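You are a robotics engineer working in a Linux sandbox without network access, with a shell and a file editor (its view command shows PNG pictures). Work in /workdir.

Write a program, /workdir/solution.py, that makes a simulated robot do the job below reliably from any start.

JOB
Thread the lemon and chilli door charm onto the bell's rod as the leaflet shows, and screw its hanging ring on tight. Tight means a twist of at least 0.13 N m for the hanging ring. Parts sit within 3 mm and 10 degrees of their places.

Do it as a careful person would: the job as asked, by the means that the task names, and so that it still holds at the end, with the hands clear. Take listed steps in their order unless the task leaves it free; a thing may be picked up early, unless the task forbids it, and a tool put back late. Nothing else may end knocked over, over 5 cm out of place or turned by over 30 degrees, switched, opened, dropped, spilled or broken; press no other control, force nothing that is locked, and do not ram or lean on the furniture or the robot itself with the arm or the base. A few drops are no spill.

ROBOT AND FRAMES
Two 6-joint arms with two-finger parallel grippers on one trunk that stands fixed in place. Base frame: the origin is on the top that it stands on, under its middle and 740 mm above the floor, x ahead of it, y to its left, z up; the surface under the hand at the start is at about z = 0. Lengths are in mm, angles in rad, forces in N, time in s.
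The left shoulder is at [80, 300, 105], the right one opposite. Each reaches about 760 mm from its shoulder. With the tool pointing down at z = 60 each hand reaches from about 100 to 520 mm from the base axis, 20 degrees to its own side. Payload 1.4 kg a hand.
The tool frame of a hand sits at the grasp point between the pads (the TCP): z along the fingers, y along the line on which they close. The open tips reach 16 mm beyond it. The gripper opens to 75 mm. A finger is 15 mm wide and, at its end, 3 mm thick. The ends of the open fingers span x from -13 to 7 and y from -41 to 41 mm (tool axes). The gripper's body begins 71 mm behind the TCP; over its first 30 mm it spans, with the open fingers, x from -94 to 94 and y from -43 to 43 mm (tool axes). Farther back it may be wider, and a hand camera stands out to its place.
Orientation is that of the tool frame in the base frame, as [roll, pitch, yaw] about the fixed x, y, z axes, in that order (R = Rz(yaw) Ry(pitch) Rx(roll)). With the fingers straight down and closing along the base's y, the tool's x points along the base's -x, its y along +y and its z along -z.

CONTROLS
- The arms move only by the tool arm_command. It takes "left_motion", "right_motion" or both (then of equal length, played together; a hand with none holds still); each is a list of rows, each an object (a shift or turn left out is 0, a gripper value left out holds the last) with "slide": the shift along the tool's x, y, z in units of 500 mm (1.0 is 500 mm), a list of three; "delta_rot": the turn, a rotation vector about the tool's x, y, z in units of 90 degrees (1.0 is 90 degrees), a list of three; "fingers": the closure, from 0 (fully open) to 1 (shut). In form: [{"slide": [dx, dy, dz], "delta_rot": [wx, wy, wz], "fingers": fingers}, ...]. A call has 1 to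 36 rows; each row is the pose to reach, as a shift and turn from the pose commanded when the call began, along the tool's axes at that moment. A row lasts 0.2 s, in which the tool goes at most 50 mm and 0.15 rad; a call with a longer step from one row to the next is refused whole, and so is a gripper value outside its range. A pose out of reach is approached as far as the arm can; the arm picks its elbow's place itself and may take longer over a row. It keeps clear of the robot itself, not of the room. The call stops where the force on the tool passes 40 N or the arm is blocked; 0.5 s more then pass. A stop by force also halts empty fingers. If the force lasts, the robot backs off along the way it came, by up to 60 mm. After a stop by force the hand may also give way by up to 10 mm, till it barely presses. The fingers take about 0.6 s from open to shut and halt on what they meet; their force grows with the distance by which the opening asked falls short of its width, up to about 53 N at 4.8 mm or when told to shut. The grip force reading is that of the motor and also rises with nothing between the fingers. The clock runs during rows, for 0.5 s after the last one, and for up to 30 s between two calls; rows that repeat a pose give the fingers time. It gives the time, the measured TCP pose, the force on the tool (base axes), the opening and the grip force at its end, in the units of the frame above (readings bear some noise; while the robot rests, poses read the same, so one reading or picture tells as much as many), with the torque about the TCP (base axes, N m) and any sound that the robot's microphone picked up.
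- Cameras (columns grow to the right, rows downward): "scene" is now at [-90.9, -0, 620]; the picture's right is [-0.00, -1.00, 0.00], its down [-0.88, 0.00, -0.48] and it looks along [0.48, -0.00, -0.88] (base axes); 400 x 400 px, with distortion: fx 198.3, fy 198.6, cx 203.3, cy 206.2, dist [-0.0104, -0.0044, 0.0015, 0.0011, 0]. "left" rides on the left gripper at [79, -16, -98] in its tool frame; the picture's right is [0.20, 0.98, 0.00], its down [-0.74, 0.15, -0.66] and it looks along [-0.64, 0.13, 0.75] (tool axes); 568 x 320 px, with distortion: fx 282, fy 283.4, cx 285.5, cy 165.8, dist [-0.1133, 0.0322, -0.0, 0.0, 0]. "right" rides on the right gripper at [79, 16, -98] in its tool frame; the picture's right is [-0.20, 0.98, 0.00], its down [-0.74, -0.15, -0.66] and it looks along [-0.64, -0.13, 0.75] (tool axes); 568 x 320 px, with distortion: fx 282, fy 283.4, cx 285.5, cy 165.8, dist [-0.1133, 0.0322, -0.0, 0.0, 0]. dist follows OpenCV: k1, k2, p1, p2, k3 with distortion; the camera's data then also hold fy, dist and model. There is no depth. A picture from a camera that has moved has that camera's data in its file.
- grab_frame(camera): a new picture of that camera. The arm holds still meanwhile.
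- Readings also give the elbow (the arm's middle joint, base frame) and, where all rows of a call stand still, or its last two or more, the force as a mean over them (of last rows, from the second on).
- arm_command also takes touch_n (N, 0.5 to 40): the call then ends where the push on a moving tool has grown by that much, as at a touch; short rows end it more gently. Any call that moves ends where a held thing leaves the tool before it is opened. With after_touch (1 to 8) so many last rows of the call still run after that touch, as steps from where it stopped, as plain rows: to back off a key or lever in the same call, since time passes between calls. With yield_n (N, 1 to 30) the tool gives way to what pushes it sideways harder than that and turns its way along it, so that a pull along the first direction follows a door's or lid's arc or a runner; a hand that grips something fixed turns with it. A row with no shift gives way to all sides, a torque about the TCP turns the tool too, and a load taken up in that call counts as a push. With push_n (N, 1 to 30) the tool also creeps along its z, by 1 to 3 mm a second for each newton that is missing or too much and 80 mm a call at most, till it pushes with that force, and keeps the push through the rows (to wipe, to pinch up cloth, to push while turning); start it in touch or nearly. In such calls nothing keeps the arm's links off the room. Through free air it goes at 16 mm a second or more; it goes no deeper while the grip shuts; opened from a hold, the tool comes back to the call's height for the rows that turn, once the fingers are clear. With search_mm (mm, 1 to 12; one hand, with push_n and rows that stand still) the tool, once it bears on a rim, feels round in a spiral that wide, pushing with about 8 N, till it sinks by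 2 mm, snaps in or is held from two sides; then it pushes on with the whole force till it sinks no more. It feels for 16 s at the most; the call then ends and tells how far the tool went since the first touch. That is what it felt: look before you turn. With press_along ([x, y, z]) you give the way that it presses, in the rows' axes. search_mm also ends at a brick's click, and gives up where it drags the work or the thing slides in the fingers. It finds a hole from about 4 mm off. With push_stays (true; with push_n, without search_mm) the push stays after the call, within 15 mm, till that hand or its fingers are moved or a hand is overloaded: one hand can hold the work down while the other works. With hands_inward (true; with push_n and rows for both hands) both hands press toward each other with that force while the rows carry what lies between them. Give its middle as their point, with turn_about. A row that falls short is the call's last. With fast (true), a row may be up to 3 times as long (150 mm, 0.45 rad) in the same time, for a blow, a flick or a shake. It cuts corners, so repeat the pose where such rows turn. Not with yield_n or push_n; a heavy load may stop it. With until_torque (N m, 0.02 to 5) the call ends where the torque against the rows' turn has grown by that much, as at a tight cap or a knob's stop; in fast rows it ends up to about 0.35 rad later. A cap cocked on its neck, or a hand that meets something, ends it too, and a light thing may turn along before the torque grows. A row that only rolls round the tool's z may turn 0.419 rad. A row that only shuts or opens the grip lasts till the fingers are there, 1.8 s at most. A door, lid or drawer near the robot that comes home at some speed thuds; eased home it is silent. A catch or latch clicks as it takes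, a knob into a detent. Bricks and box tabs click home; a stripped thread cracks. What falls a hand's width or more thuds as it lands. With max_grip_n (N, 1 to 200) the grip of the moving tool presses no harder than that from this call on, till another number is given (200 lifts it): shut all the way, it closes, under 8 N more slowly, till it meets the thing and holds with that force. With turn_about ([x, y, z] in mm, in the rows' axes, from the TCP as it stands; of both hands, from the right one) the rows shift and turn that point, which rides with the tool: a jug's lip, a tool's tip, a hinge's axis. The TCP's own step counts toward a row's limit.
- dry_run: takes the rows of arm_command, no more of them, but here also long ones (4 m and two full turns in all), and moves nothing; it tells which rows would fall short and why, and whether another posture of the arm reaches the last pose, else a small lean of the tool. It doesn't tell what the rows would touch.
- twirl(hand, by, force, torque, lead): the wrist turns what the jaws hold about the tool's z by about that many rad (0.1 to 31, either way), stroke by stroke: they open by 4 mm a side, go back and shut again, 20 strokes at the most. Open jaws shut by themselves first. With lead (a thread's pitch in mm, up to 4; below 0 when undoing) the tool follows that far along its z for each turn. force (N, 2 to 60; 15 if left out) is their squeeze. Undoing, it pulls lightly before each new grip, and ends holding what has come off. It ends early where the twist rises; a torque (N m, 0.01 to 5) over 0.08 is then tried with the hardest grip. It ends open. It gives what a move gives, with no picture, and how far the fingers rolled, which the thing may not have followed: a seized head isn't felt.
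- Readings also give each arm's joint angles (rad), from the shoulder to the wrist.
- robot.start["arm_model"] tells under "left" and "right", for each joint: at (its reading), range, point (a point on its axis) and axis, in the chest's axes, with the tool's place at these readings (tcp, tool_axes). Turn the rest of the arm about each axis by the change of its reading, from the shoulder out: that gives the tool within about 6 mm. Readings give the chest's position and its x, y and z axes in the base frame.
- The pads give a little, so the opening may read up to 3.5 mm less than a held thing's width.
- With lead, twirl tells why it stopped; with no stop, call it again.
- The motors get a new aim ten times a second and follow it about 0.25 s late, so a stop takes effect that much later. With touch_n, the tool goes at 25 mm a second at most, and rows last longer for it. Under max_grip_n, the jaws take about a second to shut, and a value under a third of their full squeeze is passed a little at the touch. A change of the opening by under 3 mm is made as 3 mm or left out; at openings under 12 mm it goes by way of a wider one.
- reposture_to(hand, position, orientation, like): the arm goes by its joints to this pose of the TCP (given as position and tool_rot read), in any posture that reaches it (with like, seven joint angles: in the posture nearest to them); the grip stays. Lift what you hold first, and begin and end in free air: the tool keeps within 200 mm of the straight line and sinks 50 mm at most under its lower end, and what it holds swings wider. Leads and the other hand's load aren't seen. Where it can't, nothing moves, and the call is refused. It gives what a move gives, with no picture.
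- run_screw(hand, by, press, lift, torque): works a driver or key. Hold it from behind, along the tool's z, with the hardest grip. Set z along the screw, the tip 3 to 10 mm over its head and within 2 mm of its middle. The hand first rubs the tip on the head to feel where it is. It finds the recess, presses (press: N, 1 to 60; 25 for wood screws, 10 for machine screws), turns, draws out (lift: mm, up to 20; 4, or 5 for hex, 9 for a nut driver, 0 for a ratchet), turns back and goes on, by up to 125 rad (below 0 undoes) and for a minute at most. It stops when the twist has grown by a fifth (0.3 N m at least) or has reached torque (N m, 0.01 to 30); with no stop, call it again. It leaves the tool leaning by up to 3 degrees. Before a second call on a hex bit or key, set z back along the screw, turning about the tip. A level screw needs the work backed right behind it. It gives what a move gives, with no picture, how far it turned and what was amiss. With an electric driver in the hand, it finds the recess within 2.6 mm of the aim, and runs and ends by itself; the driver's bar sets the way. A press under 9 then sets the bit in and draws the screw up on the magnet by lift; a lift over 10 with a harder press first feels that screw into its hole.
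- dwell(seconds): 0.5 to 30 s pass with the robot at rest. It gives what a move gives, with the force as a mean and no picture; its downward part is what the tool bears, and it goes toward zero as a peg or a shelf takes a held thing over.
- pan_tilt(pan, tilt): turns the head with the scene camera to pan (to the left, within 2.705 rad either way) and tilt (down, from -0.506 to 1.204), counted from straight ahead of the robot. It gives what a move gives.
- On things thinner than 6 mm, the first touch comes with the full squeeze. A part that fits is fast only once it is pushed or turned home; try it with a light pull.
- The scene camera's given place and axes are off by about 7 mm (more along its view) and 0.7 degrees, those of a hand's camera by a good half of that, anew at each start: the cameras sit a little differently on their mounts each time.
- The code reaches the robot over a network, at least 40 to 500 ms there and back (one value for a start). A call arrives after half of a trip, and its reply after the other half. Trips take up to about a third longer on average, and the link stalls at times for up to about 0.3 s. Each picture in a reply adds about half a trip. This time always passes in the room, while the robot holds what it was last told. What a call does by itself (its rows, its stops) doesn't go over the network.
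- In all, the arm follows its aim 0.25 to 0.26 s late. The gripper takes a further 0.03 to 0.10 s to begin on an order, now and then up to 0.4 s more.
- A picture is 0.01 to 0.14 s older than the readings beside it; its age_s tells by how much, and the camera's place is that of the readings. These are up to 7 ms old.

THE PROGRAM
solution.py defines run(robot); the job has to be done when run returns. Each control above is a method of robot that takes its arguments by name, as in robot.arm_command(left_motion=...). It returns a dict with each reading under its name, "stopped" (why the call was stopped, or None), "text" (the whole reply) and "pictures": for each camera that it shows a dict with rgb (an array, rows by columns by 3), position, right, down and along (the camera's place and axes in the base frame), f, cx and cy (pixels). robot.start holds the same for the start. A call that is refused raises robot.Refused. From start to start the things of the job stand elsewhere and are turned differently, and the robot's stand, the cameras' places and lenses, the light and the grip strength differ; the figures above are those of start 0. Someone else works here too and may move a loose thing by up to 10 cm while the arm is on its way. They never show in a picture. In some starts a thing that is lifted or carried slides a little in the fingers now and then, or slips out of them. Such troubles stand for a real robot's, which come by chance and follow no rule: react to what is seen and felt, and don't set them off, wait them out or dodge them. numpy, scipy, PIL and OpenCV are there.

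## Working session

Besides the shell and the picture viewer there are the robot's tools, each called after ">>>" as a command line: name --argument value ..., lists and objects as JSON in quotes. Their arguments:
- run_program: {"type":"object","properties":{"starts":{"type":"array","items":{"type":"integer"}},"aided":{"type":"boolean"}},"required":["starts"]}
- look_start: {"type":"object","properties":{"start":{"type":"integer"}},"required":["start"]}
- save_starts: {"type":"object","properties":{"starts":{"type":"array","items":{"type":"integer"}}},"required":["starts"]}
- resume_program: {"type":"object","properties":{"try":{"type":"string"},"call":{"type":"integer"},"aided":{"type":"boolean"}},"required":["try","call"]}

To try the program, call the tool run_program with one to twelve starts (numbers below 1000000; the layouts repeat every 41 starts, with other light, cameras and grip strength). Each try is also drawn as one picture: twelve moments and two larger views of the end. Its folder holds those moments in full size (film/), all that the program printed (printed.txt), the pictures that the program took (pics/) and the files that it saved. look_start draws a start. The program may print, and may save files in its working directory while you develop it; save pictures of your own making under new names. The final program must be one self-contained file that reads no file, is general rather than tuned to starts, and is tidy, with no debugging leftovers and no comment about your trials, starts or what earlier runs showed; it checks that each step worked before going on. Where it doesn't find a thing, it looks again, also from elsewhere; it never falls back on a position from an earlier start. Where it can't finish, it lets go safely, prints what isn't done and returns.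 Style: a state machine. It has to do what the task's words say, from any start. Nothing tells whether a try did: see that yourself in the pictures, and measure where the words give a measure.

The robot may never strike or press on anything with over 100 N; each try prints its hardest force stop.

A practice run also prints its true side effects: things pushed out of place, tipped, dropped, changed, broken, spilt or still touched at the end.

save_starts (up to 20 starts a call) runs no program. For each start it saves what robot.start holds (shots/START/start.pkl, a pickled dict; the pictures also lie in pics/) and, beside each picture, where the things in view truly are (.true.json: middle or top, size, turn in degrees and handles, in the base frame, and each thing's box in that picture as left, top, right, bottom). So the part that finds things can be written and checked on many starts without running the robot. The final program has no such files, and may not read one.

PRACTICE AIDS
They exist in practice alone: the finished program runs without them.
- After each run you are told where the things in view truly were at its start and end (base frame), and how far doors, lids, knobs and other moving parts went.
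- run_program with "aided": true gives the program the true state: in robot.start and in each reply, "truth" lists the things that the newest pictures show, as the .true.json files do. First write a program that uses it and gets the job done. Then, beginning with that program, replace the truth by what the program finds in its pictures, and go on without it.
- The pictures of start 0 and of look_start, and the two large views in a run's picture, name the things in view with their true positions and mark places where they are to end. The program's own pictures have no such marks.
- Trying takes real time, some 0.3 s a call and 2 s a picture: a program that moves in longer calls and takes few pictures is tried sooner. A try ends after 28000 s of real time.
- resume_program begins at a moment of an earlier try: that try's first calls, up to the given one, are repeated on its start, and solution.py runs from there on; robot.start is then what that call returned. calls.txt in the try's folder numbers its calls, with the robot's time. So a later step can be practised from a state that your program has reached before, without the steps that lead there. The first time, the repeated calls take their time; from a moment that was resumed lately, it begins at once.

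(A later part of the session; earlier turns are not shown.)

```bash
cd /workdir && cat src/30_shapes.py src/40_vision.py
```

```text
# ------------------------------------------------------------------------------ colours
# Each function tells from 0 to 1 how well white-balanced pixels match a material.

def tints(rgb):
    """Log ratios of red and of blue to green, and the brightness (the table's is about 1)."""
    logs = np.log(rgb + 0.03)
    return logs[..., 0] - logs[..., 1], logs[..., 2] - logs[..., 1], rgb[..., 1]


def yellow(rgb):
    r, b, _ = tints(rgb)
    return ramp(b, -0.45, -0.75) * ramp(r, 0.30, 0.20) * ramp(r, -0.25, -0.12)


def brass(rgb):
    r, b, _ = tints(rgb)
    return ramp(b + r, -0.22, -0.42) * ramp(r, 0.02, 0.10) * ramp(r, 0.65, 0.5)


def wood(rgb):
    r, b, _ = tints(rgb)
    return ramp(r, 0.09, 0.18) * ramp(r, 0.8, 0.6) * ramp(b + r, -0.5, -0.3) * ramp(b, 0.05, -0.05)


def red(rgb):
    r, b, _ = tints(rgb)
    return ramp(r + b, 0.25, 0.5) * ramp(r, 0.3, 0.5)


def green(rgb):
    r, b, _ = tints(rgb)
    return ramp(r, -0.12, -0.3) * ramp(b, -0.1, -0.3)


def steel(rgb):
    r, b, _ = tints(rgb)
    return ramp(b - r, -0.05, 0.1)


def shade(rgb):
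    return ramp(rgb[..., 1], 0.6, 0.3)


def pitch_dark(rgb):
    return ramp(rgb[..., 1], 0.2, 0.08)


def black(rgb):
    r, b, v = tints(rgb)
    return ramp(v, 0.55, 0.38) * ramp(np.abs(r), 0.22, 0.12) * ramp(b, -0.2, -0.08)


# ------------------------------------------------------------------------------ shapes

class Shape:
    """A union of convex pieces of one colour; each piece is given by its corners.

    A flat mark on a surface is seen only from the side that it is facing.
    """

    def __init__(self, colour, pieces, facing=None):
        self.colour, self.corners, self.facing = colour, np.vstack(pieces), facing
        ends = np.cumsum([len(piece) for piece in pieces])
        self.pieces = np.split(np.arange(ends[-1]), ends[:-1])


def box(low, high):
    return np.array(list(itertools.product(*zip(low, high))), float)


def slab(half, top, bevel=0.7):
    return np.vstack([box([*-half, bevel], [*half, top - bevel]),
                      box([*(bevel - half), 0], [*(half - bevel), top])])


def hoop(middle, normal, radius, count=24):
    across = turned(swing(Z, normal), X) if normal[2] > -0.999 else X
    spokes = turned(rot(unit(normal), np.arange(count) * 2 * np.pi / count), across)
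    return np.asarray(middle, float) + radius * spokes


def lathe(*profile, count=32):
    """A convex solid of revolution about z from (radius, z) pairs."""
    return np.vstack([hoop(z * Z, Z, radius, count) for radius, z in profile])


def tube(spine):
    """Convex pieces along a spine of (x, y, z, radius) rows."""
    spine = np.array(spine, float)
    ahead = unit(np.gradient(spine[:, :3], axis=0))
    hoops = [hoop(row[:3], way, row[3], 16) for row, way in zip(spine, ahead)]
    return [np.vstack(pair) for pair in zip(hoops, hoops[1:])]


def mouths(colour, radius, half):
    """The two dark ends of a hole along z."""
    return [Shape(colour, [hoop(half * end, Z, radius)], end) for end in (Z, -Z)]


def balls_along(a, b, radius, count):
    return np.c_[np.linspace(a, b, count), np.full(count, radius)]


def moved_balls(T, balls):
    middles = mapped(T, balls[:, :3])
    return np.concatenate([middles, np.broadcast_to(balls[:, 3:], middles.shape[:-1] + (1,))], -1)


# ------------------------------------------------------------------------------ the things
# Block, board, tray and leaflet have their origin on the table and y away from the robot.

BLOCK_HALF, BLOCK_TOP = np.array([65.0, 65.0]), 20.0
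BOARD_HALF, BOARD_TOP = np.array([85.0, 80.0]), 10.0
TRAY_HALF, TRAY_FLOOR, TRAY_RIM = np.array([85.0, 120.0]), 4.0, 12.0
BELL_TOP, ROD_TOP = 60.0, 208.0
BLOCK = [Shape(wood, [slab(BLOCK_HALF, BLOCK_TOP), lathe((37, BLOCK_TOP), (37, 28))])]
BOARD = [Shape(wood, [slab(BOARD_HALF, BOARD_TOP)])]
TRAY = [Shape(steel, [np.vstack([hoop([*(corner * (TRAY_HALF - 12)), z], Z, radius)
                                 for corner in itertools.product((1, -1), (1, -1))
                                 for z, radius in [(0, 9), (11, 12)]])])]
PEG_BALLS = np.array([[x, y, z, 3.5] for x, y in [(-40, 35), (45, 35), (0, -45)]
                      for z in (15, 21)])
BELL_BALLS = np.vstack([[[0, 0, 28, 28], [0, 0, 43, 20]],
                        np.c_[hoop(20 * Z, Z, 30, 16), np.full(16, 9)]])
ROD_BALLS = balls_along(BELL_TOP * Z, (ROD_TOP - 3) * Z, 3.5, 28)

# The card leans back.  Its print, as cells of little (+) and much (#) ink, identifies it.
LEAFLET_SIZE, LEAFLET_FOOT, LEAFLET_LEAN = np.array([420.0, 297.0]), -96.0, 30.5 * DEG
LEAFLET_CARD = pose(rot(X, -LEAFLET_LEAN), LEAFLET_FOOT * Y)
LEAFLET_PRINT = """
    .++.+.+++.+.....++++......................
    .++++++++.+.++++++#+......................
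    .+.......+.....##+.....+#+.....++#......+.
    ...............++......+.........+........
    ............#+......##......#+......++....
    ............#+.....+##......#.......#+....
    ....+.......+.......+.......#.......#+....
    ....##......##......++......#+......##....
    .+.....+++.....++#.....+.#.....++.........
    .+...............+............++..........
    ....#+......#+......++.......+............
    ...+##......##......##......+#............
    ....#+......#+......++....................
    ....#+......#+......++.....+#++...........
    .....................+++.+###++...........
    ..........#+.................+##+.........
    .........###+.............+.########+.....
    ..........##.............############.....
    ..........##.............###########......
    ..........##................######........
    ..........+...................++..........""".split()


def rod_shapes(bare_from):
    return [Shape(brass, [lathe((2.5, bare_from), (2.5, ROD_TOP - 3), (1, ROD_TOP), count=16)])]


# A part has its origin in the middle of its hole, and the hole along z.
#   shapes, mouths: what is seen of it      balls: what it fills
#   core: balls that touch its outline from whatever side it is seen, the fattest first
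#   half: half the hole's length            rests: its poses when it lies on a flat top
#   round: whether it looks the same when spun about its hole or turned end for end
@dataclass(eq=False)
class Kind:
    name: str
    shapes: list
    mouths: list
    balls: np.ndarray
    core: np.ndarray
    half: float
    rests: np.ndarray
    round: bool


POD = np.array([[-30.8, 2.7, 0, 4.2], [-27.8, 2.6, 0, 7.2], [-20.8, 1.7, 0, 8.4],
                [-10.8, 0.8, 0, 8.2], [1.2, 0.3, 0, 8.4], [11.2, 0.7, 0, 8.0],
                [21.2, 1.9, 0, 7.0], [31.2, 3.8, 0, 5.2], [41.2, 6.4, 0, 3.1],
                [52.4, 10.2, 0, 0.7]])
STEM = np.array([[-31.5, 2.2, 0, 2.9], [-38, 3.8, 0, 2.0], [-44.5, 9.5, 0, 1.7]])
EYE_MIDDLE = 20.8 * Z
EYE = np.array([[*(EYE_MIDDLE + 12.1 * rot(Y, a)[:, 2]), 2.8]
                for a in np.arange(-1, 26) * 15 * DEG])


def resting(*rows):
    """Poses from a height, a tilt about x and a spin about the hole."""
    height, tilt, spin = np.array(rows, float).T
    return pose(rot(X, tilt * DEG) @ rot(Z, spin * DEG), height[:, None] * Z)


def chilli(name, colour):
    pod = [np.clip(piece, [-99, -99, -7], [99, 99, 7]) for piece in tube(POD)]
    balls = np.vstack([POD, STEM, (POD[2:-1] + POD[3:]) / 2])
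    balls[:, 3] = np.clip(balls[:, 3], 2, 7.5)
    return Kind(name, [Shape(colour, pod), Shape(green, tube(STEM))], [], balls,
                POD[[4, 1, 2, 3, 5, 6, 7, 8, 9]], 7.0,
                resting((7, 0, 0), (9, -56, 0), (9, -124, 0), (7, 180, 0)), False)


BEAD = Kind("coal bead", [Shape(black, [lathe((6, -8), (11.5, -4), (11.5, 4), (6, 8))])],
            mouths(pitch_dark, 3.7, 7.2), np.c_[hoop(0 * Z, Z, 4.5, 6), np.full(6, 7.7)],
            np.array([[0, 0, 0, 10.3]]), 8.0,
            resting((8, 0, 0), (10.5, 45, 0), (11.3, 90, 0)), True)
LEMON = Kind("lemon", [Shape(yellow, [lathe(*[(22.65 * np.cos(a) ** 0.85, 25.7 * np.sin(a))
                                              for a in np.linspace(-1.38, 1.38, 17)])])],
             mouths(shade, 3.7, 23.8), balls_along(-3 * Z, 3 * Z, 22.5, 2),
             np.array([[0, 0, 0, 22.6]]), 25.0,
             resting((25, 0, 0), (24, 50, 0), (22.4, 90, 0)), True)
CHILLIES = GREEN, RED = chilli("green chilli", green), chilli("red chilli", red)
RING = Kind("hanging ring", [Shape(brass, [lathe((7.45, -6.5), (7.45, 7.2))] + tube(EYE)[1:-1])],
            [], np.vstack([[[0, 0, 0, 7.6]], EYE[1:-2:2]]),
            np.vstack([[[0, 0, 0, 7.2]], EYE[1:-2:2]]), 6.5,
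            resting((8.4, 100, 0), (8.6, 78, 0), (14, 120, 0), (11, 105, 45), (11, 105, -45)),
            False)
KINDS = [LEMON, RED, GREEN, RING, BEAD]

# The leaflet's steps: the part, the height at which its middle comes to rest on the rod, and for
# a chilli its turn about the rod, as the leaflet's view from above shows it.
Step = namedtuple("Step", "kind seat yaw")
STEPS = [Step(BEAD, 68.0, None), Step(LEMON, 101.0, None), Step(GREEN, 133.0, 1 * DEG),
         Step(RED, 147.0, 170 * DEG), Step(GREEN, 161.0, 15.5 * DEG),
         Step(RED, 175.0, 186.5 * DEG), Step(GREEN, 189.0, -7 * DEG), Step(RING, 205.5, None)]
RING_DRAG = -3 * DEG                  # how far the ring takes the top chilli along as it seats
TIGHT_NM = 0.13
FLIP, HALF_TURN = pose(rot(X, np.pi)), pose(rot(Z, np.pi))


def look_alikes(kind, count):
    """Turns of a part that change nothing; count is the number of spins for a round one."""
    if not kind.round:
        return np.array([np.eye(4), HALF_TURN][:1 + (kind is RING)])
    spins = pose(rot(Z, np.arange(count) * 2 * np.pi / count))
    return np.concatenate([spins, spins @ FLIP])


class Part:
    def __init__(self, kind, T, score=0.0):
        self.kind, self.pose, self.score = kind, T, score
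        self.sunk = 0.0               # how much lower than that it seemed to lie

    def balls(self):
        return moved_balls(self.pose, self.kind.balls)

    def roll(self):
        """How far a chilli is rolled about its length; 0 if it lies about right side up."""
        roll = np.arctan2(self.pose[2, 1], self.pose[2, 2])
        return roll if self.kind in CHILLIES and abs(roll) > 22 * DEG else 0.0


# ------------------------------------------------------------------------------ the hands

def finger_pieces(width):
    """The convex pieces of both fingers' ends in the tool frame, as the own camera sees them."""
    sections = [(14.8, -5.3, 6.55, 0.0, 2.9, 2.9), (-10.6, -28.4, 5.95, 0.85, 7.8, 3.1),
                (-57.2, -71.0, 5.2, 5.2, 28.0, 11.2)]
    pieces = []
    for side in (1, -1):
        cuts = [[[x, side * (width / 2 + y), z]
                 for x, y in [(far, inner), (near, inner), (near, outer), (far, far_outer)]]
                for z, far, near, inner, outer, far_outer in sections]
        pieces += [np.vstack(pair) for pair in zip(cuts, cuts[1:])]
    return pieces


def hand_pieces(width):
    """Convex pieces that take in all of the hand that can show in a picture."""
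    roots = [np.vstack([box([-75, side * (width / 2 + 5), -72], [9, side * (width / 2 + 18), -57]),
                        box([-20, side * (width / 2 + 5), -72], [9, side * (width / 2 + 31), -54])])
             for side in (1, -1)]
    return finger_pieces(width) + roots + [box([-85, -48, -90], [12, 48, -70])]


def finger_balls():
    """Balls that fill a finger whose inner face is at y = 0."""
    rows = []
    for z, radius in [(14.5, 1.5), (10, 2), (5, 2.5), (-1, 3.2), (-8, 4), (-17, 5.5), (-28, 8),
                      (-42, 11.5), (-58, 16)]:
        far = np.interp(z, [-46, -41, -30, -15.5, 16], [-99, -80, -55, -36, -4.5]) + 0.7 * radius
        near = 7 - 0.7 * radius
        count = int((near - far) / max(1.7 * radius, 4.5)) + 2
        rows.append(balls_along([far, radius, z], [near, radius, z], radius, count))
    return np.vstack(rows)


FINGER_BALLS = finger_balls()


def hand_balls(side, width):
    finger = FINGER_BALLS + [0, width / 2, 0, 0]
    rail = [[x, y, -81, 17] for x in (-85, -58, -30, -3) for y in (-30, 0, 30)]
    motor = [[-44, 0, z, 33] for z in (-112, -135)]
    stalk = balls_along([-10, -5 * side, -130], [70, -15 * side, -110], 8, 7)
    return np.vstack([finger, finger * [1, -1, 1, 1], rail, motor, stalk,
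                      [[86, -17.4 * side, -106, 17]]])
# ------------------------------------------------------------------------------ pictures

def white_balance(picture):
    """Channel gains that make the table in a camera's picture grey."""
    rgb = picture["rgb"].reshape(-1, 3) / 140.0
    r, b, v = tints(rgb)
    plain = (np.abs(r) < 0.3) & (np.abs(b) < 0.3) & (v > np.median(v)) & (v < 1.7)
    return np.exp(-np.array([np.median(r[plain]), 0, np.median(b[plain])]))


class View:
    """A picture, with the pose of its camera and the spread of that pose's error."""

    SPREAD = np.repeat([0.9, 0.25 * DEG], 3)           # of a calibrated hand's camera

    def __init__(self, picture, camera, gains):
        self.pose, self.spread = camera, self.SPREAD
        self.focal = np.array([picture["f"], picture["fy"]])
        self.middle = np.array([picture["cx"], picture["cy"]])
        self.lens = np.array(picture["dist"], float)
        image = cv2.GaussianBlur(picture["rgb"].astype(np.float32), (0, 0), 0.6) * gains
        self.image = (image / np.percentile(image[..., 1], 75)).astype(np.float32)
        self.size = np.array(image.shape[1::-1])
        self.hidden = np.zeros(image.shape[:2], np.uint8)

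    def pin(self):
        """Take this camera's pose as exact: what is fitted is then placed relative to it."""
        self.spread = np.full(6, 1e-5)
        return self

    def flat(self, points):
        """Pinhole coordinates of points."""
        seen = (points - place(self.pose)) @ axes(self.pose)
        return seen[..., :2] / np.maximum(seen[..., 2:], 3)

    def pixels(self, points):
        k1, k2, p1, p2, k3 = self.lens
        xy = np.clip(self.flat(points), -4, 4)
        x, y = xy[..., 0], xy[..., 1]
        r = np.minimum(x * x + y * y, 2.2)
        bent = xy * (1 + r * (k1 + r * (k2 + r * k3)))[..., None]
        bent += np.stack([2 * p1 * x * y + p2 * (r + 2 * x * x),
                          p1 * (r + 2 * y * y) + 2 * p2 * x * y], -1)
        return bent * self.focal + self.middle

    def rays(self, pixels):
        matrix = np.c_[np.diag([*self.focal, 0])[:, :2], [*self.middle, 1]]
        xy = cv2.undistortPoints(np.reshape(pixels, (-1, 1, 2)).astype(float), matrix, self.lens)
        return unit(np.c_[xy[:, 0], np.ones(len(xy))]) @ axes(self.pose).T

    def on_level(self, pixels, z):
        """Where the pixels' rays meet the level z; far away if they point above the horizon."""
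        rays, eye = self.rays(pixels), place(self.pose)
        return eye + rays * ((eye[2] - z) / np.maximum(-rays[:, 2:], 1e-3))

    def scale(self, point):
        """Pixels per mm at a point."""
        return self.focal[0] / np.maximum(dot(point - place(self.pose), self.pose[:3, 2]), 3)

    def pick(self, image, pixels):
        at = np.clip(np.rint(pixels).astype(int), 0, self.size - 1)
        return image[at[..., 1], at[..., 0]]

    def shows(self, pixels, border=3):
        inside = np.all((pixels > border) & (pixels < self.size - 1 - border), axis=-1)
        return inside & (self.pick(self.hidden, pixels) == 0)

    def cover(self, pieces, margin=0):
        """A mask of convex pieces, given by their corners, grown by a margin in pixels."""
        mask = np.zeros_like(self.hidden)
        for corners in pieces:
            hull = cv2.convexHull(self.flat(corners).astype(np.float32), returnPoints=False)[:, 0]
            rim = np.linspace(corners[hull], corners[np.roll(hull, -1)], 4, endpoint=False)
            polygon = self.pixels(rim.transpose(1, 0, 2).reshape(-1, 3))
            cv2.fillPoly(mask, [np.rint(polygon * 8).astype(np.int32)], 1, shift=3)
        return grown(mask, margin)

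    def cover_balls(self, balls):
        mask = np.zeros_like(self.hidden)
        ahead = (balls[:, :3] - place(self.pose)) @ self.pose[:3, 2] > balls[:, 3] + 10
        balls = balls[ahead & (norm(self.flat(balls[:, :3])) < 1.5)]
        radii = balls[:, 3] * self.scale(balls[:, :3]) * np.hypot(1, norm(self.flat(balls[:, :3])))
        for pixel, radius in zip(self.pixels(balls[:, :3]), radii):
            cv2.circle(mask, tuple(int(v) for v in np.rint(pixel)), int(radius + 1.5), 1, -1)
        return mask

    def silhouette(self, shapes, T, margin=0):
        return self.cover([mapped(T, shape.corners[piece])
                           for shape in shapes for piece in shape.pieces], margin)

    def outline(self, shape, T):
        """Evenly spaced points on the visible outline of a shape, their pixels and normals."""
        corners = mapped(T, shape.corners)
        if shape.facing is not None:
            if unit(place(self.pose) - corners[0]) @ axes(T) @ shape.facing < 0.45:
                return corners[:0], None, None
        flat = self.flat(corners) * self.focal
        hulls = [piece[cv2.convexHull(flat[piece].astype(np.float32), returnPoints=False)[:, 0]]
                 for piece in shape.pieces]
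        a, b = np.concatenate(hulls), np.concatenate([np.roll(hull, -1) for hull in hulls])
        length = np.clip(norm(flat[b] - flat[a]), 1e-9, 900)
        way = unit(flat[b] - flat[a])
        outward, ends = np.c_[way[:, 1], -way[:, 0]], np.cumsum(length)
        marks = np.arange(0.7, ends[-1], 2.5)
        edge = np.searchsorted(ends, marks)
        share = ((ends[edge] - marks) / length[edge])[:, None]
        points = corners[a[edge]] * share + corners[b[edge]] * (1 - share)
        pixels = self.pixels(points)
        keep = self.shows(pixels)
        if len(hulls) > 1:
            probe = self.flat(points) * self.focal + 0.7 * outward[edge]
            beyond = probe @ outward.T - dot(flat[a], outward)
            firsts = np.cumsum([0] + [len(hull) for hull in hulls[:-1]])
            keep &= np.maximum.reduceat(beyond, firsts, axis=1).min(axis=1) > 0
        along = unit(self.pixels(points + 0.01 * unit(corners[b] - corners[a])[edge]) - pixels)
        return points[keep], pixels[keep], np.c_[along[:, 1], -along[:, 0]][keep]

    def edges(self, pixels, normals, colour, reach):
        """For each outline pixel, the way along its normal to where the colour ends, and how
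        clear that edge is (0 to 1)."""
        steps = np.arange(-reach - 2.5, reach + 2.6, 0.5)
        line = pixels[:, None] + normals[:, None] * steps[:, None]
        seen = cv2.remap(self.image, line.astype(np.float32), None, cv2.INTER_LINEAR,
                         borderMode=cv2.BORDER_REPLICATE)
        like, change = colour(seen), norm(seen[:, 6:-2] - seen[:, 2:-6])
        before, here, after = change[:, :-2], change[:, 1:-1], change[:, 2:]
        contrast = here / (norm(seen[:, 5:-5]) + 0.3)
        clear = ramp(contrast, 0.03, 0.16) * ((here >= before) & (here > after))
        clear *= np.maximum(like[:, :-10], like[:, 2:-8]) * self.shows(line[:, 5:-5], 1)
        clear *= 1 - 0.7 * like[:, 10:]
        best = np.argmax(clear * (1 + contrast) / (1 + (steps[5:-5] / reach) ** 2), axis=1)
        at = np.arange(len(pixels)), best
        bend = np.minimum(before[at] - 2 * here[at] + after[at], -1e-6)
        between = np.clip((before[at] - after[at]) / (2 * bend), -1, 1)
        return steps[5:-5][best] + 0.5 * between, clear[at]

    def pull(self, points, normals):
        """How far each point's pixel goes along its normal for a mm along x, y and z."""
        moves = self.pixels(points[:, None] + 0.01 * np.eye(3)) - self.pixels(points)[:, None]
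        return dot(moves, normals[:, None]) / 0.01


def grown(mask, margin):
    kernel = cv2.getStructuringElement(cv2.MORPH_ELLIPSE, (2 * abs(margin) + 1,) * 2)
    return cv2.dilate(mask, kernel) if margin >= 0 else cv2.erode(mask, kernel)


# ------------------------------------------------------------------------------ outline fit

class Body:
    """Shapes at a guessed pose, with that guess's spread (shifts, then turns) along given axes."""

    def __init__(self, shapes, guess, spread, along=np.eye(3)):
        self.shapes, self.guess, self.pose = shapes, guess, guess
        spread = np.repeat(spread, 3) if len(spread) == 2 else np.array(spread, float)
        frame = block_diag(along, along)
        self.prior = frame / spread ** 2 @ frame.T
        self.support = 0.0            # share of the visible outline that lies on edges
        self.closeness = 0.0          # the same, counting only the nearest misses
        self.matched = 0              # outline points that lie on edges, in each view
        self.information = None       # what the edges alone tell about the pose


def fit(bodies, views, reaches=(10, 7, 5, 3, 2, 2)):
    """Move the bodies, and the cameras within their spread, till outlines lie on edges.

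    Earlier bodies hide later ones.  Each has one more unknown: by how many pixels blur swells
    its outline.  The cameras' fitted poses are returned; the views keep theirs.
    """
    cameras, first = [view.pose for view in views], 7 * len(bodies)
    masks = [view.hidden for view in views]
    swell = np.zeros(len(bodies))
    prior = block_diag(*[block_diag(body.prior, 0.25 ** -2) for body in bodies],
                       *[np.diag(view.spread ** -2.0) for view in views])
    for reach in reaches:
        away = np.concatenate(
            [np.r_[step_between(b.guess, b.pose), s] for b, s in zip(bodies, swell)]
            + [step_between(camera, view.pose) for camera, view in zip(cameras, views)])
        blocks = []
        for i, body in enumerate(bodies):
            body.matched, close, total = np.zeros(len(views)), 0, 1
            for (k, view), shape in itertools.product(enumerate(views), body.shapes):
                points, pixels, normals = view.outline(shape, body.pose)
                if len(points) == 0:
                    continue
                miss, clear = view.edges(pixels, normals, shape.colour, reach)
                miss, pull = miss - swell[i], view.pull(points, normals)
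                rows = np.zeros((len(points), len(prior)))
                rows[:, 7 * i:7 * i + 7] = np.c_[
                    pull, np.cross(points - place(body.pose), pull), np.ones(len(points))]
                rows[:, first + 6 * k:first + 6 * k + 6] = -np.c_[
                    pull, np.cross(points - place(view.pose), pull)]
                blocks.append((rows, miss, clear))
                body.matched[k] += np.sum(ramp(clear, 0.1, 0.4) * ramp(np.abs(miss), 1.6, 0.8))
                close += np.sum(ramp(clear, 0.1, 0.4) / (1 + (miss / 0.5) ** 2))
                total += len(points)
            body.support, body.closeness = body.matched.sum() / total, close / total
            if body is not bodies[-1]:
                for view in views:
                    view.hidden = view.hidden | view.silhouette(body.shapes, body.pose, 2)
        for view, mask in zip(views, masks):
            view.hidden = mask
        if not blocks:
            break
        rows, miss, clear = (np.concatenate(column) for column in zip(*blocks))
        step = np.zeros(len(prior))
        for width in (0.7 * reach, 0.45 * reach, 0.3 * reach):
            weight = clear / (1 + ((miss - rows @ step) / width) ** 2) ** 2 / max(1, width) ** 2
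            normal = (rows.T * weight) @ rows
            step = np.linalg.solve(normal + prior, rows.T @ (weight * miss) - prior @ away)
        swell += step[6:first:7]
        for i, body in enumerate(bodies):
            own = slice(7 * i, 7 * i + 6)
            body.pose, body.information = nudged(body.pose, step[own]), normal[own, own]
        for view, own in zip(views, step[first:].reshape(-1, 6)):
            view.pose = nudged(view.pose, own)
    fitted = [view.pose for view in views]
    for view, camera in zip(views, cameras):
        view.pose = camera
    return fitted
```

```bash
cd /workdir && cat src/50_room.py src/60_rig.py
```

```text
# ------------------------------------------------------------------------------ free space

SAFE_HEIGHT = 55.0                   # with the travel margin, this clears all that lies about
TRAVEL_MARGIN = 12.0
ARM_MARGIN = 12.0                    # the robot refuses to bring its arms nearer to each other
TABLE_SPOTS = np.stack(grid(np.arange(-60, 640, 40.0), np.arange(-640, 641, 40.0), [0.0]), axis=1)


def on_table(points, margin=0):
    x, y = points[..., 0], points[..., 1]
    return (x > margin - 120) & (x < 680 - margin) & (np.abs(y) < 680 - margin)


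def arm_balls(arm, q, width=None, carried=None, as_read=False):
    """Balls (n, m, 4) that fill an arm and its hand in the postures q (n, 6).

    Opening and load are the present ones, unless a width and carried balls are given.
    """
    links = arm.links(q) if as_read else arm.true_links(q)
    if width is None and arm.load is not None:
        carried = moved_balls(arm.grasp, arm.load.kind.balls)
    hand = hand_balls(arm.side, arm.width if width is None else width)
    if carried is not None:
        hand = np.vstack([hand, carried])
    p = arm.point
    limbs = [(1, balls_along(0.7 * p[1] + 0.3 * p[2], p[2], 44, 5)),
             (2, balls_along(p[2], p[3], 40, 7)), (3, balls_along(p[3], p[4], 43, 3)),
             (4, balls_along(p[4], arm.wrist, 37, 2)[1:])]
    return np.concatenate([moved_balls(links[:, j], balls) for j, balls in limbs]
                          + [moved_balls(links[:, 5] @ arm.flange, hand)], axis=1)


def corner_gap(a, b):
    """Distance from a square corner, given the distances beyond its two faces."""
    return np.hypot(np.maximum(a, 0), np.maximum(b, 0)) + np.minimum(np.maximum(a, b), 0)


def slab_gap(T, half, top, points, rounding=0.0):
    """Distance of points from a slab that lies on the table."""
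    x, y, z = np.moveaxis(mapped(inverse(T), points), -1, 0)
    aside = corner_gap(np.abs(x) - half[0] + rounding, np.abs(y) - half[1] + rounding)
    return corner_gap(aside - rounding, z - top)


def ball_gap(balls, others):
    """The least gap between each set of balls (n, m, 4) and the other balls (k, 4)."""
    gaps = np.full(len(balls), 999.0)
    for i, own in enumerate(balls):
        low, high = own[:, :3].min(axis=0) - 110, own[:, :3].max(axis=0) + 110
        near = others[np.all((others[:, :3] > low) & (others[:, :3] < high), axis=1)]
        if len(near):
            gaps[i] = np.min(cdist(own[:, :3], near[:, :3]) - own[:, 3:] - near[:, 3])
    return gaps


class Room:
    """Where the things stand, and how far a posture keeps from them."""

    def __init__(self, arms):
        self.arms = arms
        self.block = self.rod = self.board = self.tray = self.leaflet = None
        self.loose = []               # parts that lie about
        self.threaded = []            # parts on the rod, from the bottom up
        self.seen = np.zeros(len(TABLE_SPOTS), bool)
        self.caution = 0.0            # more room round the robot itself, after it refused a move

    def other(self, arm):
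        return self.arms[arm is self.arms[0]]

    def forget(self, part):
        """Drop a part from the list; the table round it has to be looked at anew."""
        self.loose = [other for other in self.loose if other is not part]
        self.seen &= norm(TABLE_SPOTS - place(part.pose)) > 160

    def leaflet_gap(self, points):
        x, y, z = np.moveaxis(mapped(inverse(self.leaflet), points), -1, 0)
        face = z * np.sin(LEAFLET_LEAN) - (y - LEAFLET_FOOT) * np.cos(LEAFLET_LEAN)
        return np.maximum.reduce([face, np.abs(x) - LEAFLET_SIZE[0] / 2, z - 265])

    def floor(self, point):
        """The height of what lies under a point."""
        tops = [(self.block, BLOCK_HALF, BLOCK_TOP), (self.board, BOARD_HALF, BOARD_TOP),
                (self.tray, TRAY_HALF, TRAY_FLOOR)]
        return max([0.0] + [top for T, half, top in tops
                            if T is not None and slab_gap(T, half, 999, point) < 0])

    def depth_of(self, part):
        """How deep a part seems to reach into what it lies on."""
        return max(self.floor(ball[:3]) + ball[3] - ball[2] for ball in part.balls())

    def gap(self, balls, floor=0.0, skip=()):
        """The least gap between each set of balls and the things, but for those to skip."""
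        points = balls[..., :3]
        x, y, z = np.moveaxis(points, -1, 0)
        gaps = [z - floor, 610 - x, x + 200, 650 - np.abs(y), np.hypot(x + 15, y) - 50,
                self.leaflet_gap(points) - 6, slab_gap(self.block, BLOCK_HALF, BLOCK_TOP, points)]
        others = [moved_balls(self.block, BELL_BALLS)]
        for arm in self.arms:
            foot = pose(p=arm.point[0] * [1, 1, 0])
            gaps += [slab_gap(foot, np.array([38, 102]), 22, points),
                     slab_gap(foot, np.array([42, 48]), 70, points)]
        if self.board is not None:
            gaps.append(slab_gap(self.board, BOARD_HALF, BOARD_TOP, points))
            others.append(moved_balls(self.board, PEG_BALLS))
        if self.tray is not None:
            hollow = np.minimum(-slab_gap(self.tray, TRAY_HALF - 7, 999, points), z - TRAY_FLOOR)
            gaps.append(np.maximum(slab_gap(self.tray, TRAY_HALF, TRAY_RIM, points, 10), hollow))
        if "rod" not in skip:
            others.append(moved_balls(self.rod, ROD_BALLS))
        others += [part.balls() for part in self.loose + self.threaded if part not in skip]
        solid = (np.minimum.reduce(gaps) - balls[..., 3]).min(axis=-1)
        return np.minimum(solid, ball_gap(balls, np.vstack(others)))

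    def robot_gap(self, arm, balls, other_q):
        """How far an arm keeps from itself and from the other one in any of its postures.

        The robot refuses moves by its readings, so the balls are to be those as read.
        """
        other = self.other(arm)
        own, others = (balls_along(*each.point[:2], 59, 2) for each in (arm, other))
        others = np.vstack([others, *arm_balls(other, np.atleast_2d(other_q), as_read=True)])
        upper_arm = norm(balls[:, 15:, None, :3] - balls[:, None, :4, :3]) - balls[:, 15:, 3:] - 40
        return np.minimum.reduce([ball_gap(balls[:, 12:], own), upper_arm.min(axis=(1, 2)),
                                  ball_gap(balls, others) - ARM_MARGIN]) - self.caution

    def clearance(self, arm, q, other_q=None):
        """How far the arm keeps from everything when it travels through the postures q."""
        other_q = self.other(arm).q if other_q is None else other_q
        gap = np.minimum(self.gap(arm_balls(arm, q), SAFE_HEIGHT),
                         self.robot_gap(arm, arm_balls(arm, q, as_read=True), other_q))
        return np.where(arm.leeway(q) > 0.015, gap, -999)

    def spare(self, arm, q, width, skip, carried=None, slack=0.0):
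        """The room to spare in close work, beyond a margin that grows away from the fingertips.

        Slack from 0 to 1 narrows the margin, till the fingertips may brush things.  The other
        arm is taken to be parked.
        """
        balls, read = (arm_balls(arm, q, width, carried, as_read) for as_read in (False, True))
        tips = mapped(arm.tool(q), 12 * Z)[:, None]
        margin = np.clip(0.06 * (norm(balls[..., :3] - tips) - width / 2), 0.4, 10)
        balls[..., 3] += margin - slack * (0.4 * margin + 2)
        return np.minimum(self.gap(balls, -slack, skip),
                          self.robot_gap(arm, read, self.other(arm).parked) - 9 + 6 * slack)

    def move_block(self, T):
        """Note that the block stands at T, with all that is on it."""
        motion = T @ inverse(self.block)
        self.block, self.rod = T, motion @ self.rod
        for part in self.threaded:
            part.pose = motion @ part.pose

    def on_rod(self, height, yaw):
        """Poses on the rod; the yaw counts from the block's x axis."""
        return pose(axes(self.block) @ rot(Z, yaw), mapped(self.rod, np.multiply.outer(height, Z)))

    def yaw_of(self, T):
        return wrap(heading(T[:3, 0]) - heading(self.block[:3, 0]))

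    def open_spots(self, part, radius, unseen=False):
        """Points on the table that were seen empty, with that much room round them."""
        spots = TABLE_SPOTS[(self.seen | unseen) & on_table(TABLE_SPOTS, 140)]
        balls = np.c_[spots + 3 * Z, np.full(len(spots), radius)][:, None]
        return spots[self.gap(balls, -999, [part]) > 0]

    def route(self, arm, start, goal, rng):
        """Postures between which straight joint moves lead freely from start to goal."""
        nodes = np.vstack([start, goal])
        needs = np.minimum(self.clearance(arm, nodes) - 1.5, TRAVEL_MARGIN)

        def is_free(i, j):
            way = joint_line(arm, nodes[i], nodes[j], 12, 0.07)
            from_ends = (np.abs(way[:, None] - nodes[:2]) * JOINT_LEVER).sum(axis=-1)
            need = np.minimum(TRAVEL_MARGIN, (needs + 0.1 * from_ends).min(axis=1))
            return all(np.all(self.clearance(arm, way[k::4]) > need[k::4])
                       for k in range(min(4, len(way))))

        if is_free(0, 1):
            return nodes
        for count in (150, 500):
            nodes = np.vstack([nodes[:2], self.waypoints(arm, start, goal, count, rng)])
            cost = norm((nodes[:, None] - nodes) * JOINT_LEVER) + 40
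            cost[0, 1] = cost[1, 0] = 0
            passed = set()
            for _ in range(2 * count):
                before = dijkstra(cost, indices=1, return_predecessors=True)[1]
                if before[0] < 0:
                    break
                path = [0]
                while path[-1] != 1:
                    path.append(before[path[-1]])
                for i, j in zip(path, path[1:]):
                    if (i, j) not in passed and not is_free(i, j):
                        cost[i, j] = cost[j, i] = 0
                        break
                    passed.add((i, j))
                else:
                    return nodes[path]
        raise Setback(f"no free way for the {arm.name} arm")

    def waypoints(self, arm, start, goal, count, rng):
        ends = np.array([start, goal])
        share = rng.uniform(0, 1, (count, 1))
        a, b = place(arm.tool(ends))
        p = a + share * (b - a) + rng.normal(0, 70, (count, 3))
        p[:, 2] = rng.uniform(90, 330, count)
        azimuth = heading(p - arm.point[0]) + rng.uniform(-1.2, 1.2, count)
        q = np.vstack([arm.solve(pose(tool_axes(azimuth, rng.uniform(0, 1.4, count)), p)),
                       ends[rng.integers(2, size=count // 2)]
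                       + rng.normal(0, 0.2, (count // 2, 6))])
        q = q[arm.leeway(q) > 0.03]
        return q[self.clearance(arm, q) > TRAVEL_MARGIN + 3]


JOINT_LEVER = np.array([400, 400, 300, 220, 180, 120])       # mm of travel for a rad, roughly


def step_count(A, B, mm, rad):
    step = step_between(A, B)
    return int(max(norm(step[:3]) / mm, norm(step[3:]) / rad)) + 1


def straight_line(A, B, mm, rad):
    """Poses from A (left out) to B in steps no longer than given."""
    count = step_count(A, B, mm, rad)
    return nudged(A, np.arange(1, count + 1)[:, None] / count * step_between(A, B))


def joint_line(arm, a, b, mm, rad):
    """Postures from a (left out) to b, in steps of the tool no longer than about those given."""
    rough = arm.reading(np.linspace(a, b, 9))
    steps = step_between(rough[:-1], rough[1:])
    count = int(8 * max(norm(steps[:, :3]).max() / mm, norm(steps[:, 3:]).max() / rad)) + 1
    return np.linspace(a, b, count + 1)[1:]
# ------------------------------------------------------------------------------ moving and looking

# A fading shake at the end of a move frees the joints from their friction.
SETTLING = np.array([(1 - k / 10) * np.array([np.cos(2.1 * k), np.sin(2.1 * k),
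                                              np.cos(1.6 * k + 1)]) for k in range(1, 11)])
GRIP_N = 25


class Rig:
    """The robot's controls, in terms of true poses and free paths."""

    def __init__(self, robot):
        self.robot = robot
        self.arms = [Arm("left", robot.start), Arm("right", robot.start)]
        self.room = Room(self.arms)
        self.gains = {name: white_balance(picture)
                      for name, picture in robot.start["pictures"].items()}
        self.rng = np.random.default_rng(0)
        self.stop = None              # why the last call ended early

    def command(self, arm, rows, **options):
        """One call for one arm.  Returns whether it ran to its end."""
        try:
            reply = self.robot.arm_command(**{arm.name + "_motion": rows}, **options)
        except self.robot.Refused as refusal:
            raise Setback(f"a move was refused: {refusal}") from refusal
        for each in self.arms:
            each.note(reply)
        short = [key for key in reply if "out of reach" in key]
        self.stop = reply["stopped"] or (short[0] if short else None)
        if self.stop:
            arm.aim = arm.read
        if "would meet" in reply["text"]:
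            self.room.caution = min(self.room.caution + 6, 18)
        return not self.stop

    def play(self, arm, q, shake=0.0, **options):
        """Go through the postures q, a row for each; shake is the settling's size in mm."""
        poses = arm.reading(np.atleast_2d(q))
        if np.any(shake):
            poses = np.concatenate([poses, shifted(poses[-1], shake * SETTLING)])
        for part in np.array_split(poses, len(poses) // 31 + 1):
            steps = inverse(arm.aim) @ part
            rows = [{"slide": list(shift / 500), "delta_rot": list(turn / (np.pi / 2))}
                    for shift, turn in zip(place(steps), rotvec(axes(steps)))]
            if not self.command(arm, rows, **options):
                return False
            arm.aim = part[-1]
        if np.min(shake) >= 1:
            arm.aim = nudged(arm.aim, 0.5 * step_between(arm.aim, arm.read))
        return True

    def aimed_at(self, arm):
        """The true pose that the last command stands for."""
        return arm.tool(arm.angles(arm.aim))

    def glide(self, arm, *goals, mm=12.0, rad=0.06, shake=0.0, **options):
        """Move the tool in straight lines.  Returns whether it got to the last goal."""
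        corners = [self.aimed_at(arm), *goals]
        q = arm.solve(np.concatenate([straight_line(a, b, mm, rad)
                                      for a, b in zip(corners, corners[1:])]))
        if arm.leeway(q).min() < -0.02:
            raise Setback(f"a straight move is out of the {arm.name} arm's reach")
        return self.play(arm, q, shake, **options)

    def withdraw(self, arm):
        """Take a hand out of close quarters, by the way that was noted when it went in."""
        if arm.way_out and not self.glide(arm, *arm.way_out, mm=8):
            del arm.way_out[:-1]
            raise Setback(f"the {arm.name} arm was stopped: {self.stop}")
        arm.way_out = []

    def travel(self, arm, goal, shake=1.5):
        """Go to a posture along a free path."""
        self.withdraw(arm)
        nodes = self.room.route(arm, arm.angles(arm.aim), goal, self.rng)
        way = np.vstack([joint_line(arm, a, b, 28, 0.1) for a, b in zip(nodes, nodes[1:])])
        if not self.play(arm, way, shake):
            passed = np.vstack([nodes[0], way])[:np.argmin(norm(way - arm.q)) + 1]
            arm.way_out = list(arm.tool(passed[:-4:-1]))
            raise Setback(f"the {arm.name} arm was stopped: {self.stop}")

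    def set_opening(self, arm, width):
        closure = float(np.clip(1 - width / FULL_OPENING, 0, 1))
        self.command(arm, [{"fingers": closure}])

    def grip(self, arm, force=GRIP_N):
        self.command(arm, [{"fingers": 1.0}], max_grip_n=force)

    def park(self, arm):
        """Put the arm out to its side, clear of the other arm and of the scene camera's view."""
        if np.abs(arm.parked - arm.q).max() > 0.05:
            self.travel(arm, arm.parked, shake=0)

    def look(self, arm):
        picture = self.robot.grab_frame(camera=arm.name)["pictures"][arm.name]
        view = View(picture, arm.tool() @ arm.lens, self.gains[arm.name])
        hand = [mapped(arm.tool(), piece) for piece in hand_pieces(arm.width)]
        view.hidden = view.cover(hand, 3)
        return view

    def look_from_head(self):
        picture = self.robot.grab_frame(camera="scene")["pictures"]["scene"]
        return View(picture, camera_pose(picture), self.gains["scene"])

    def turn_head(self, pan, tilt):
        self.robot.pan_tilt(pan=pan, tilt=tilt)

    def viewpoints(self, arm, target, distances, tilts, below=(10, 22), aside=12, count=600):
        """Random postures in which the hand's camera sees a point beyond the fingertips.

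        The ranges give its distance, the tool's tilt, and how many degrees the point lies below
        the camera's axis and to its side.
        """
        uniform = self.rng.uniform
        azimuth = heading(target - arm.point[0]) + uniform(-1.9, 1.9, count)
        R = tool_axes(azimuth, uniform(*tilts, count) * DEG)
        sight = unit(np.c_[np.tan(uniform(-aside, aside, count) * DEG),
                           -np.tan(uniform(*below, count) * DEG), np.ones(count)])
        in_tool = mapped(arm.lens, sight * uniform(*distances, (count, 1)))
        q = arm.solve(pose(R, target - turned(R, in_tool)))
        return q[arm.leeway(q) > 0.05]

    def first_free(self, arm, q, merit, other_q=None):
        """Of the postures q, the best that keeps clear; the other arm may be given postures."""
        for group in np.array_split(q[np.argsort(-merit)], len(q) // 20 + 1):
            if len(group):
                free = self.room.clearance(arm, group, other_q) > TRAVEL_MARGIN + 3
                if free.any():
                    return group[np.argmax(free)]
        return None
```

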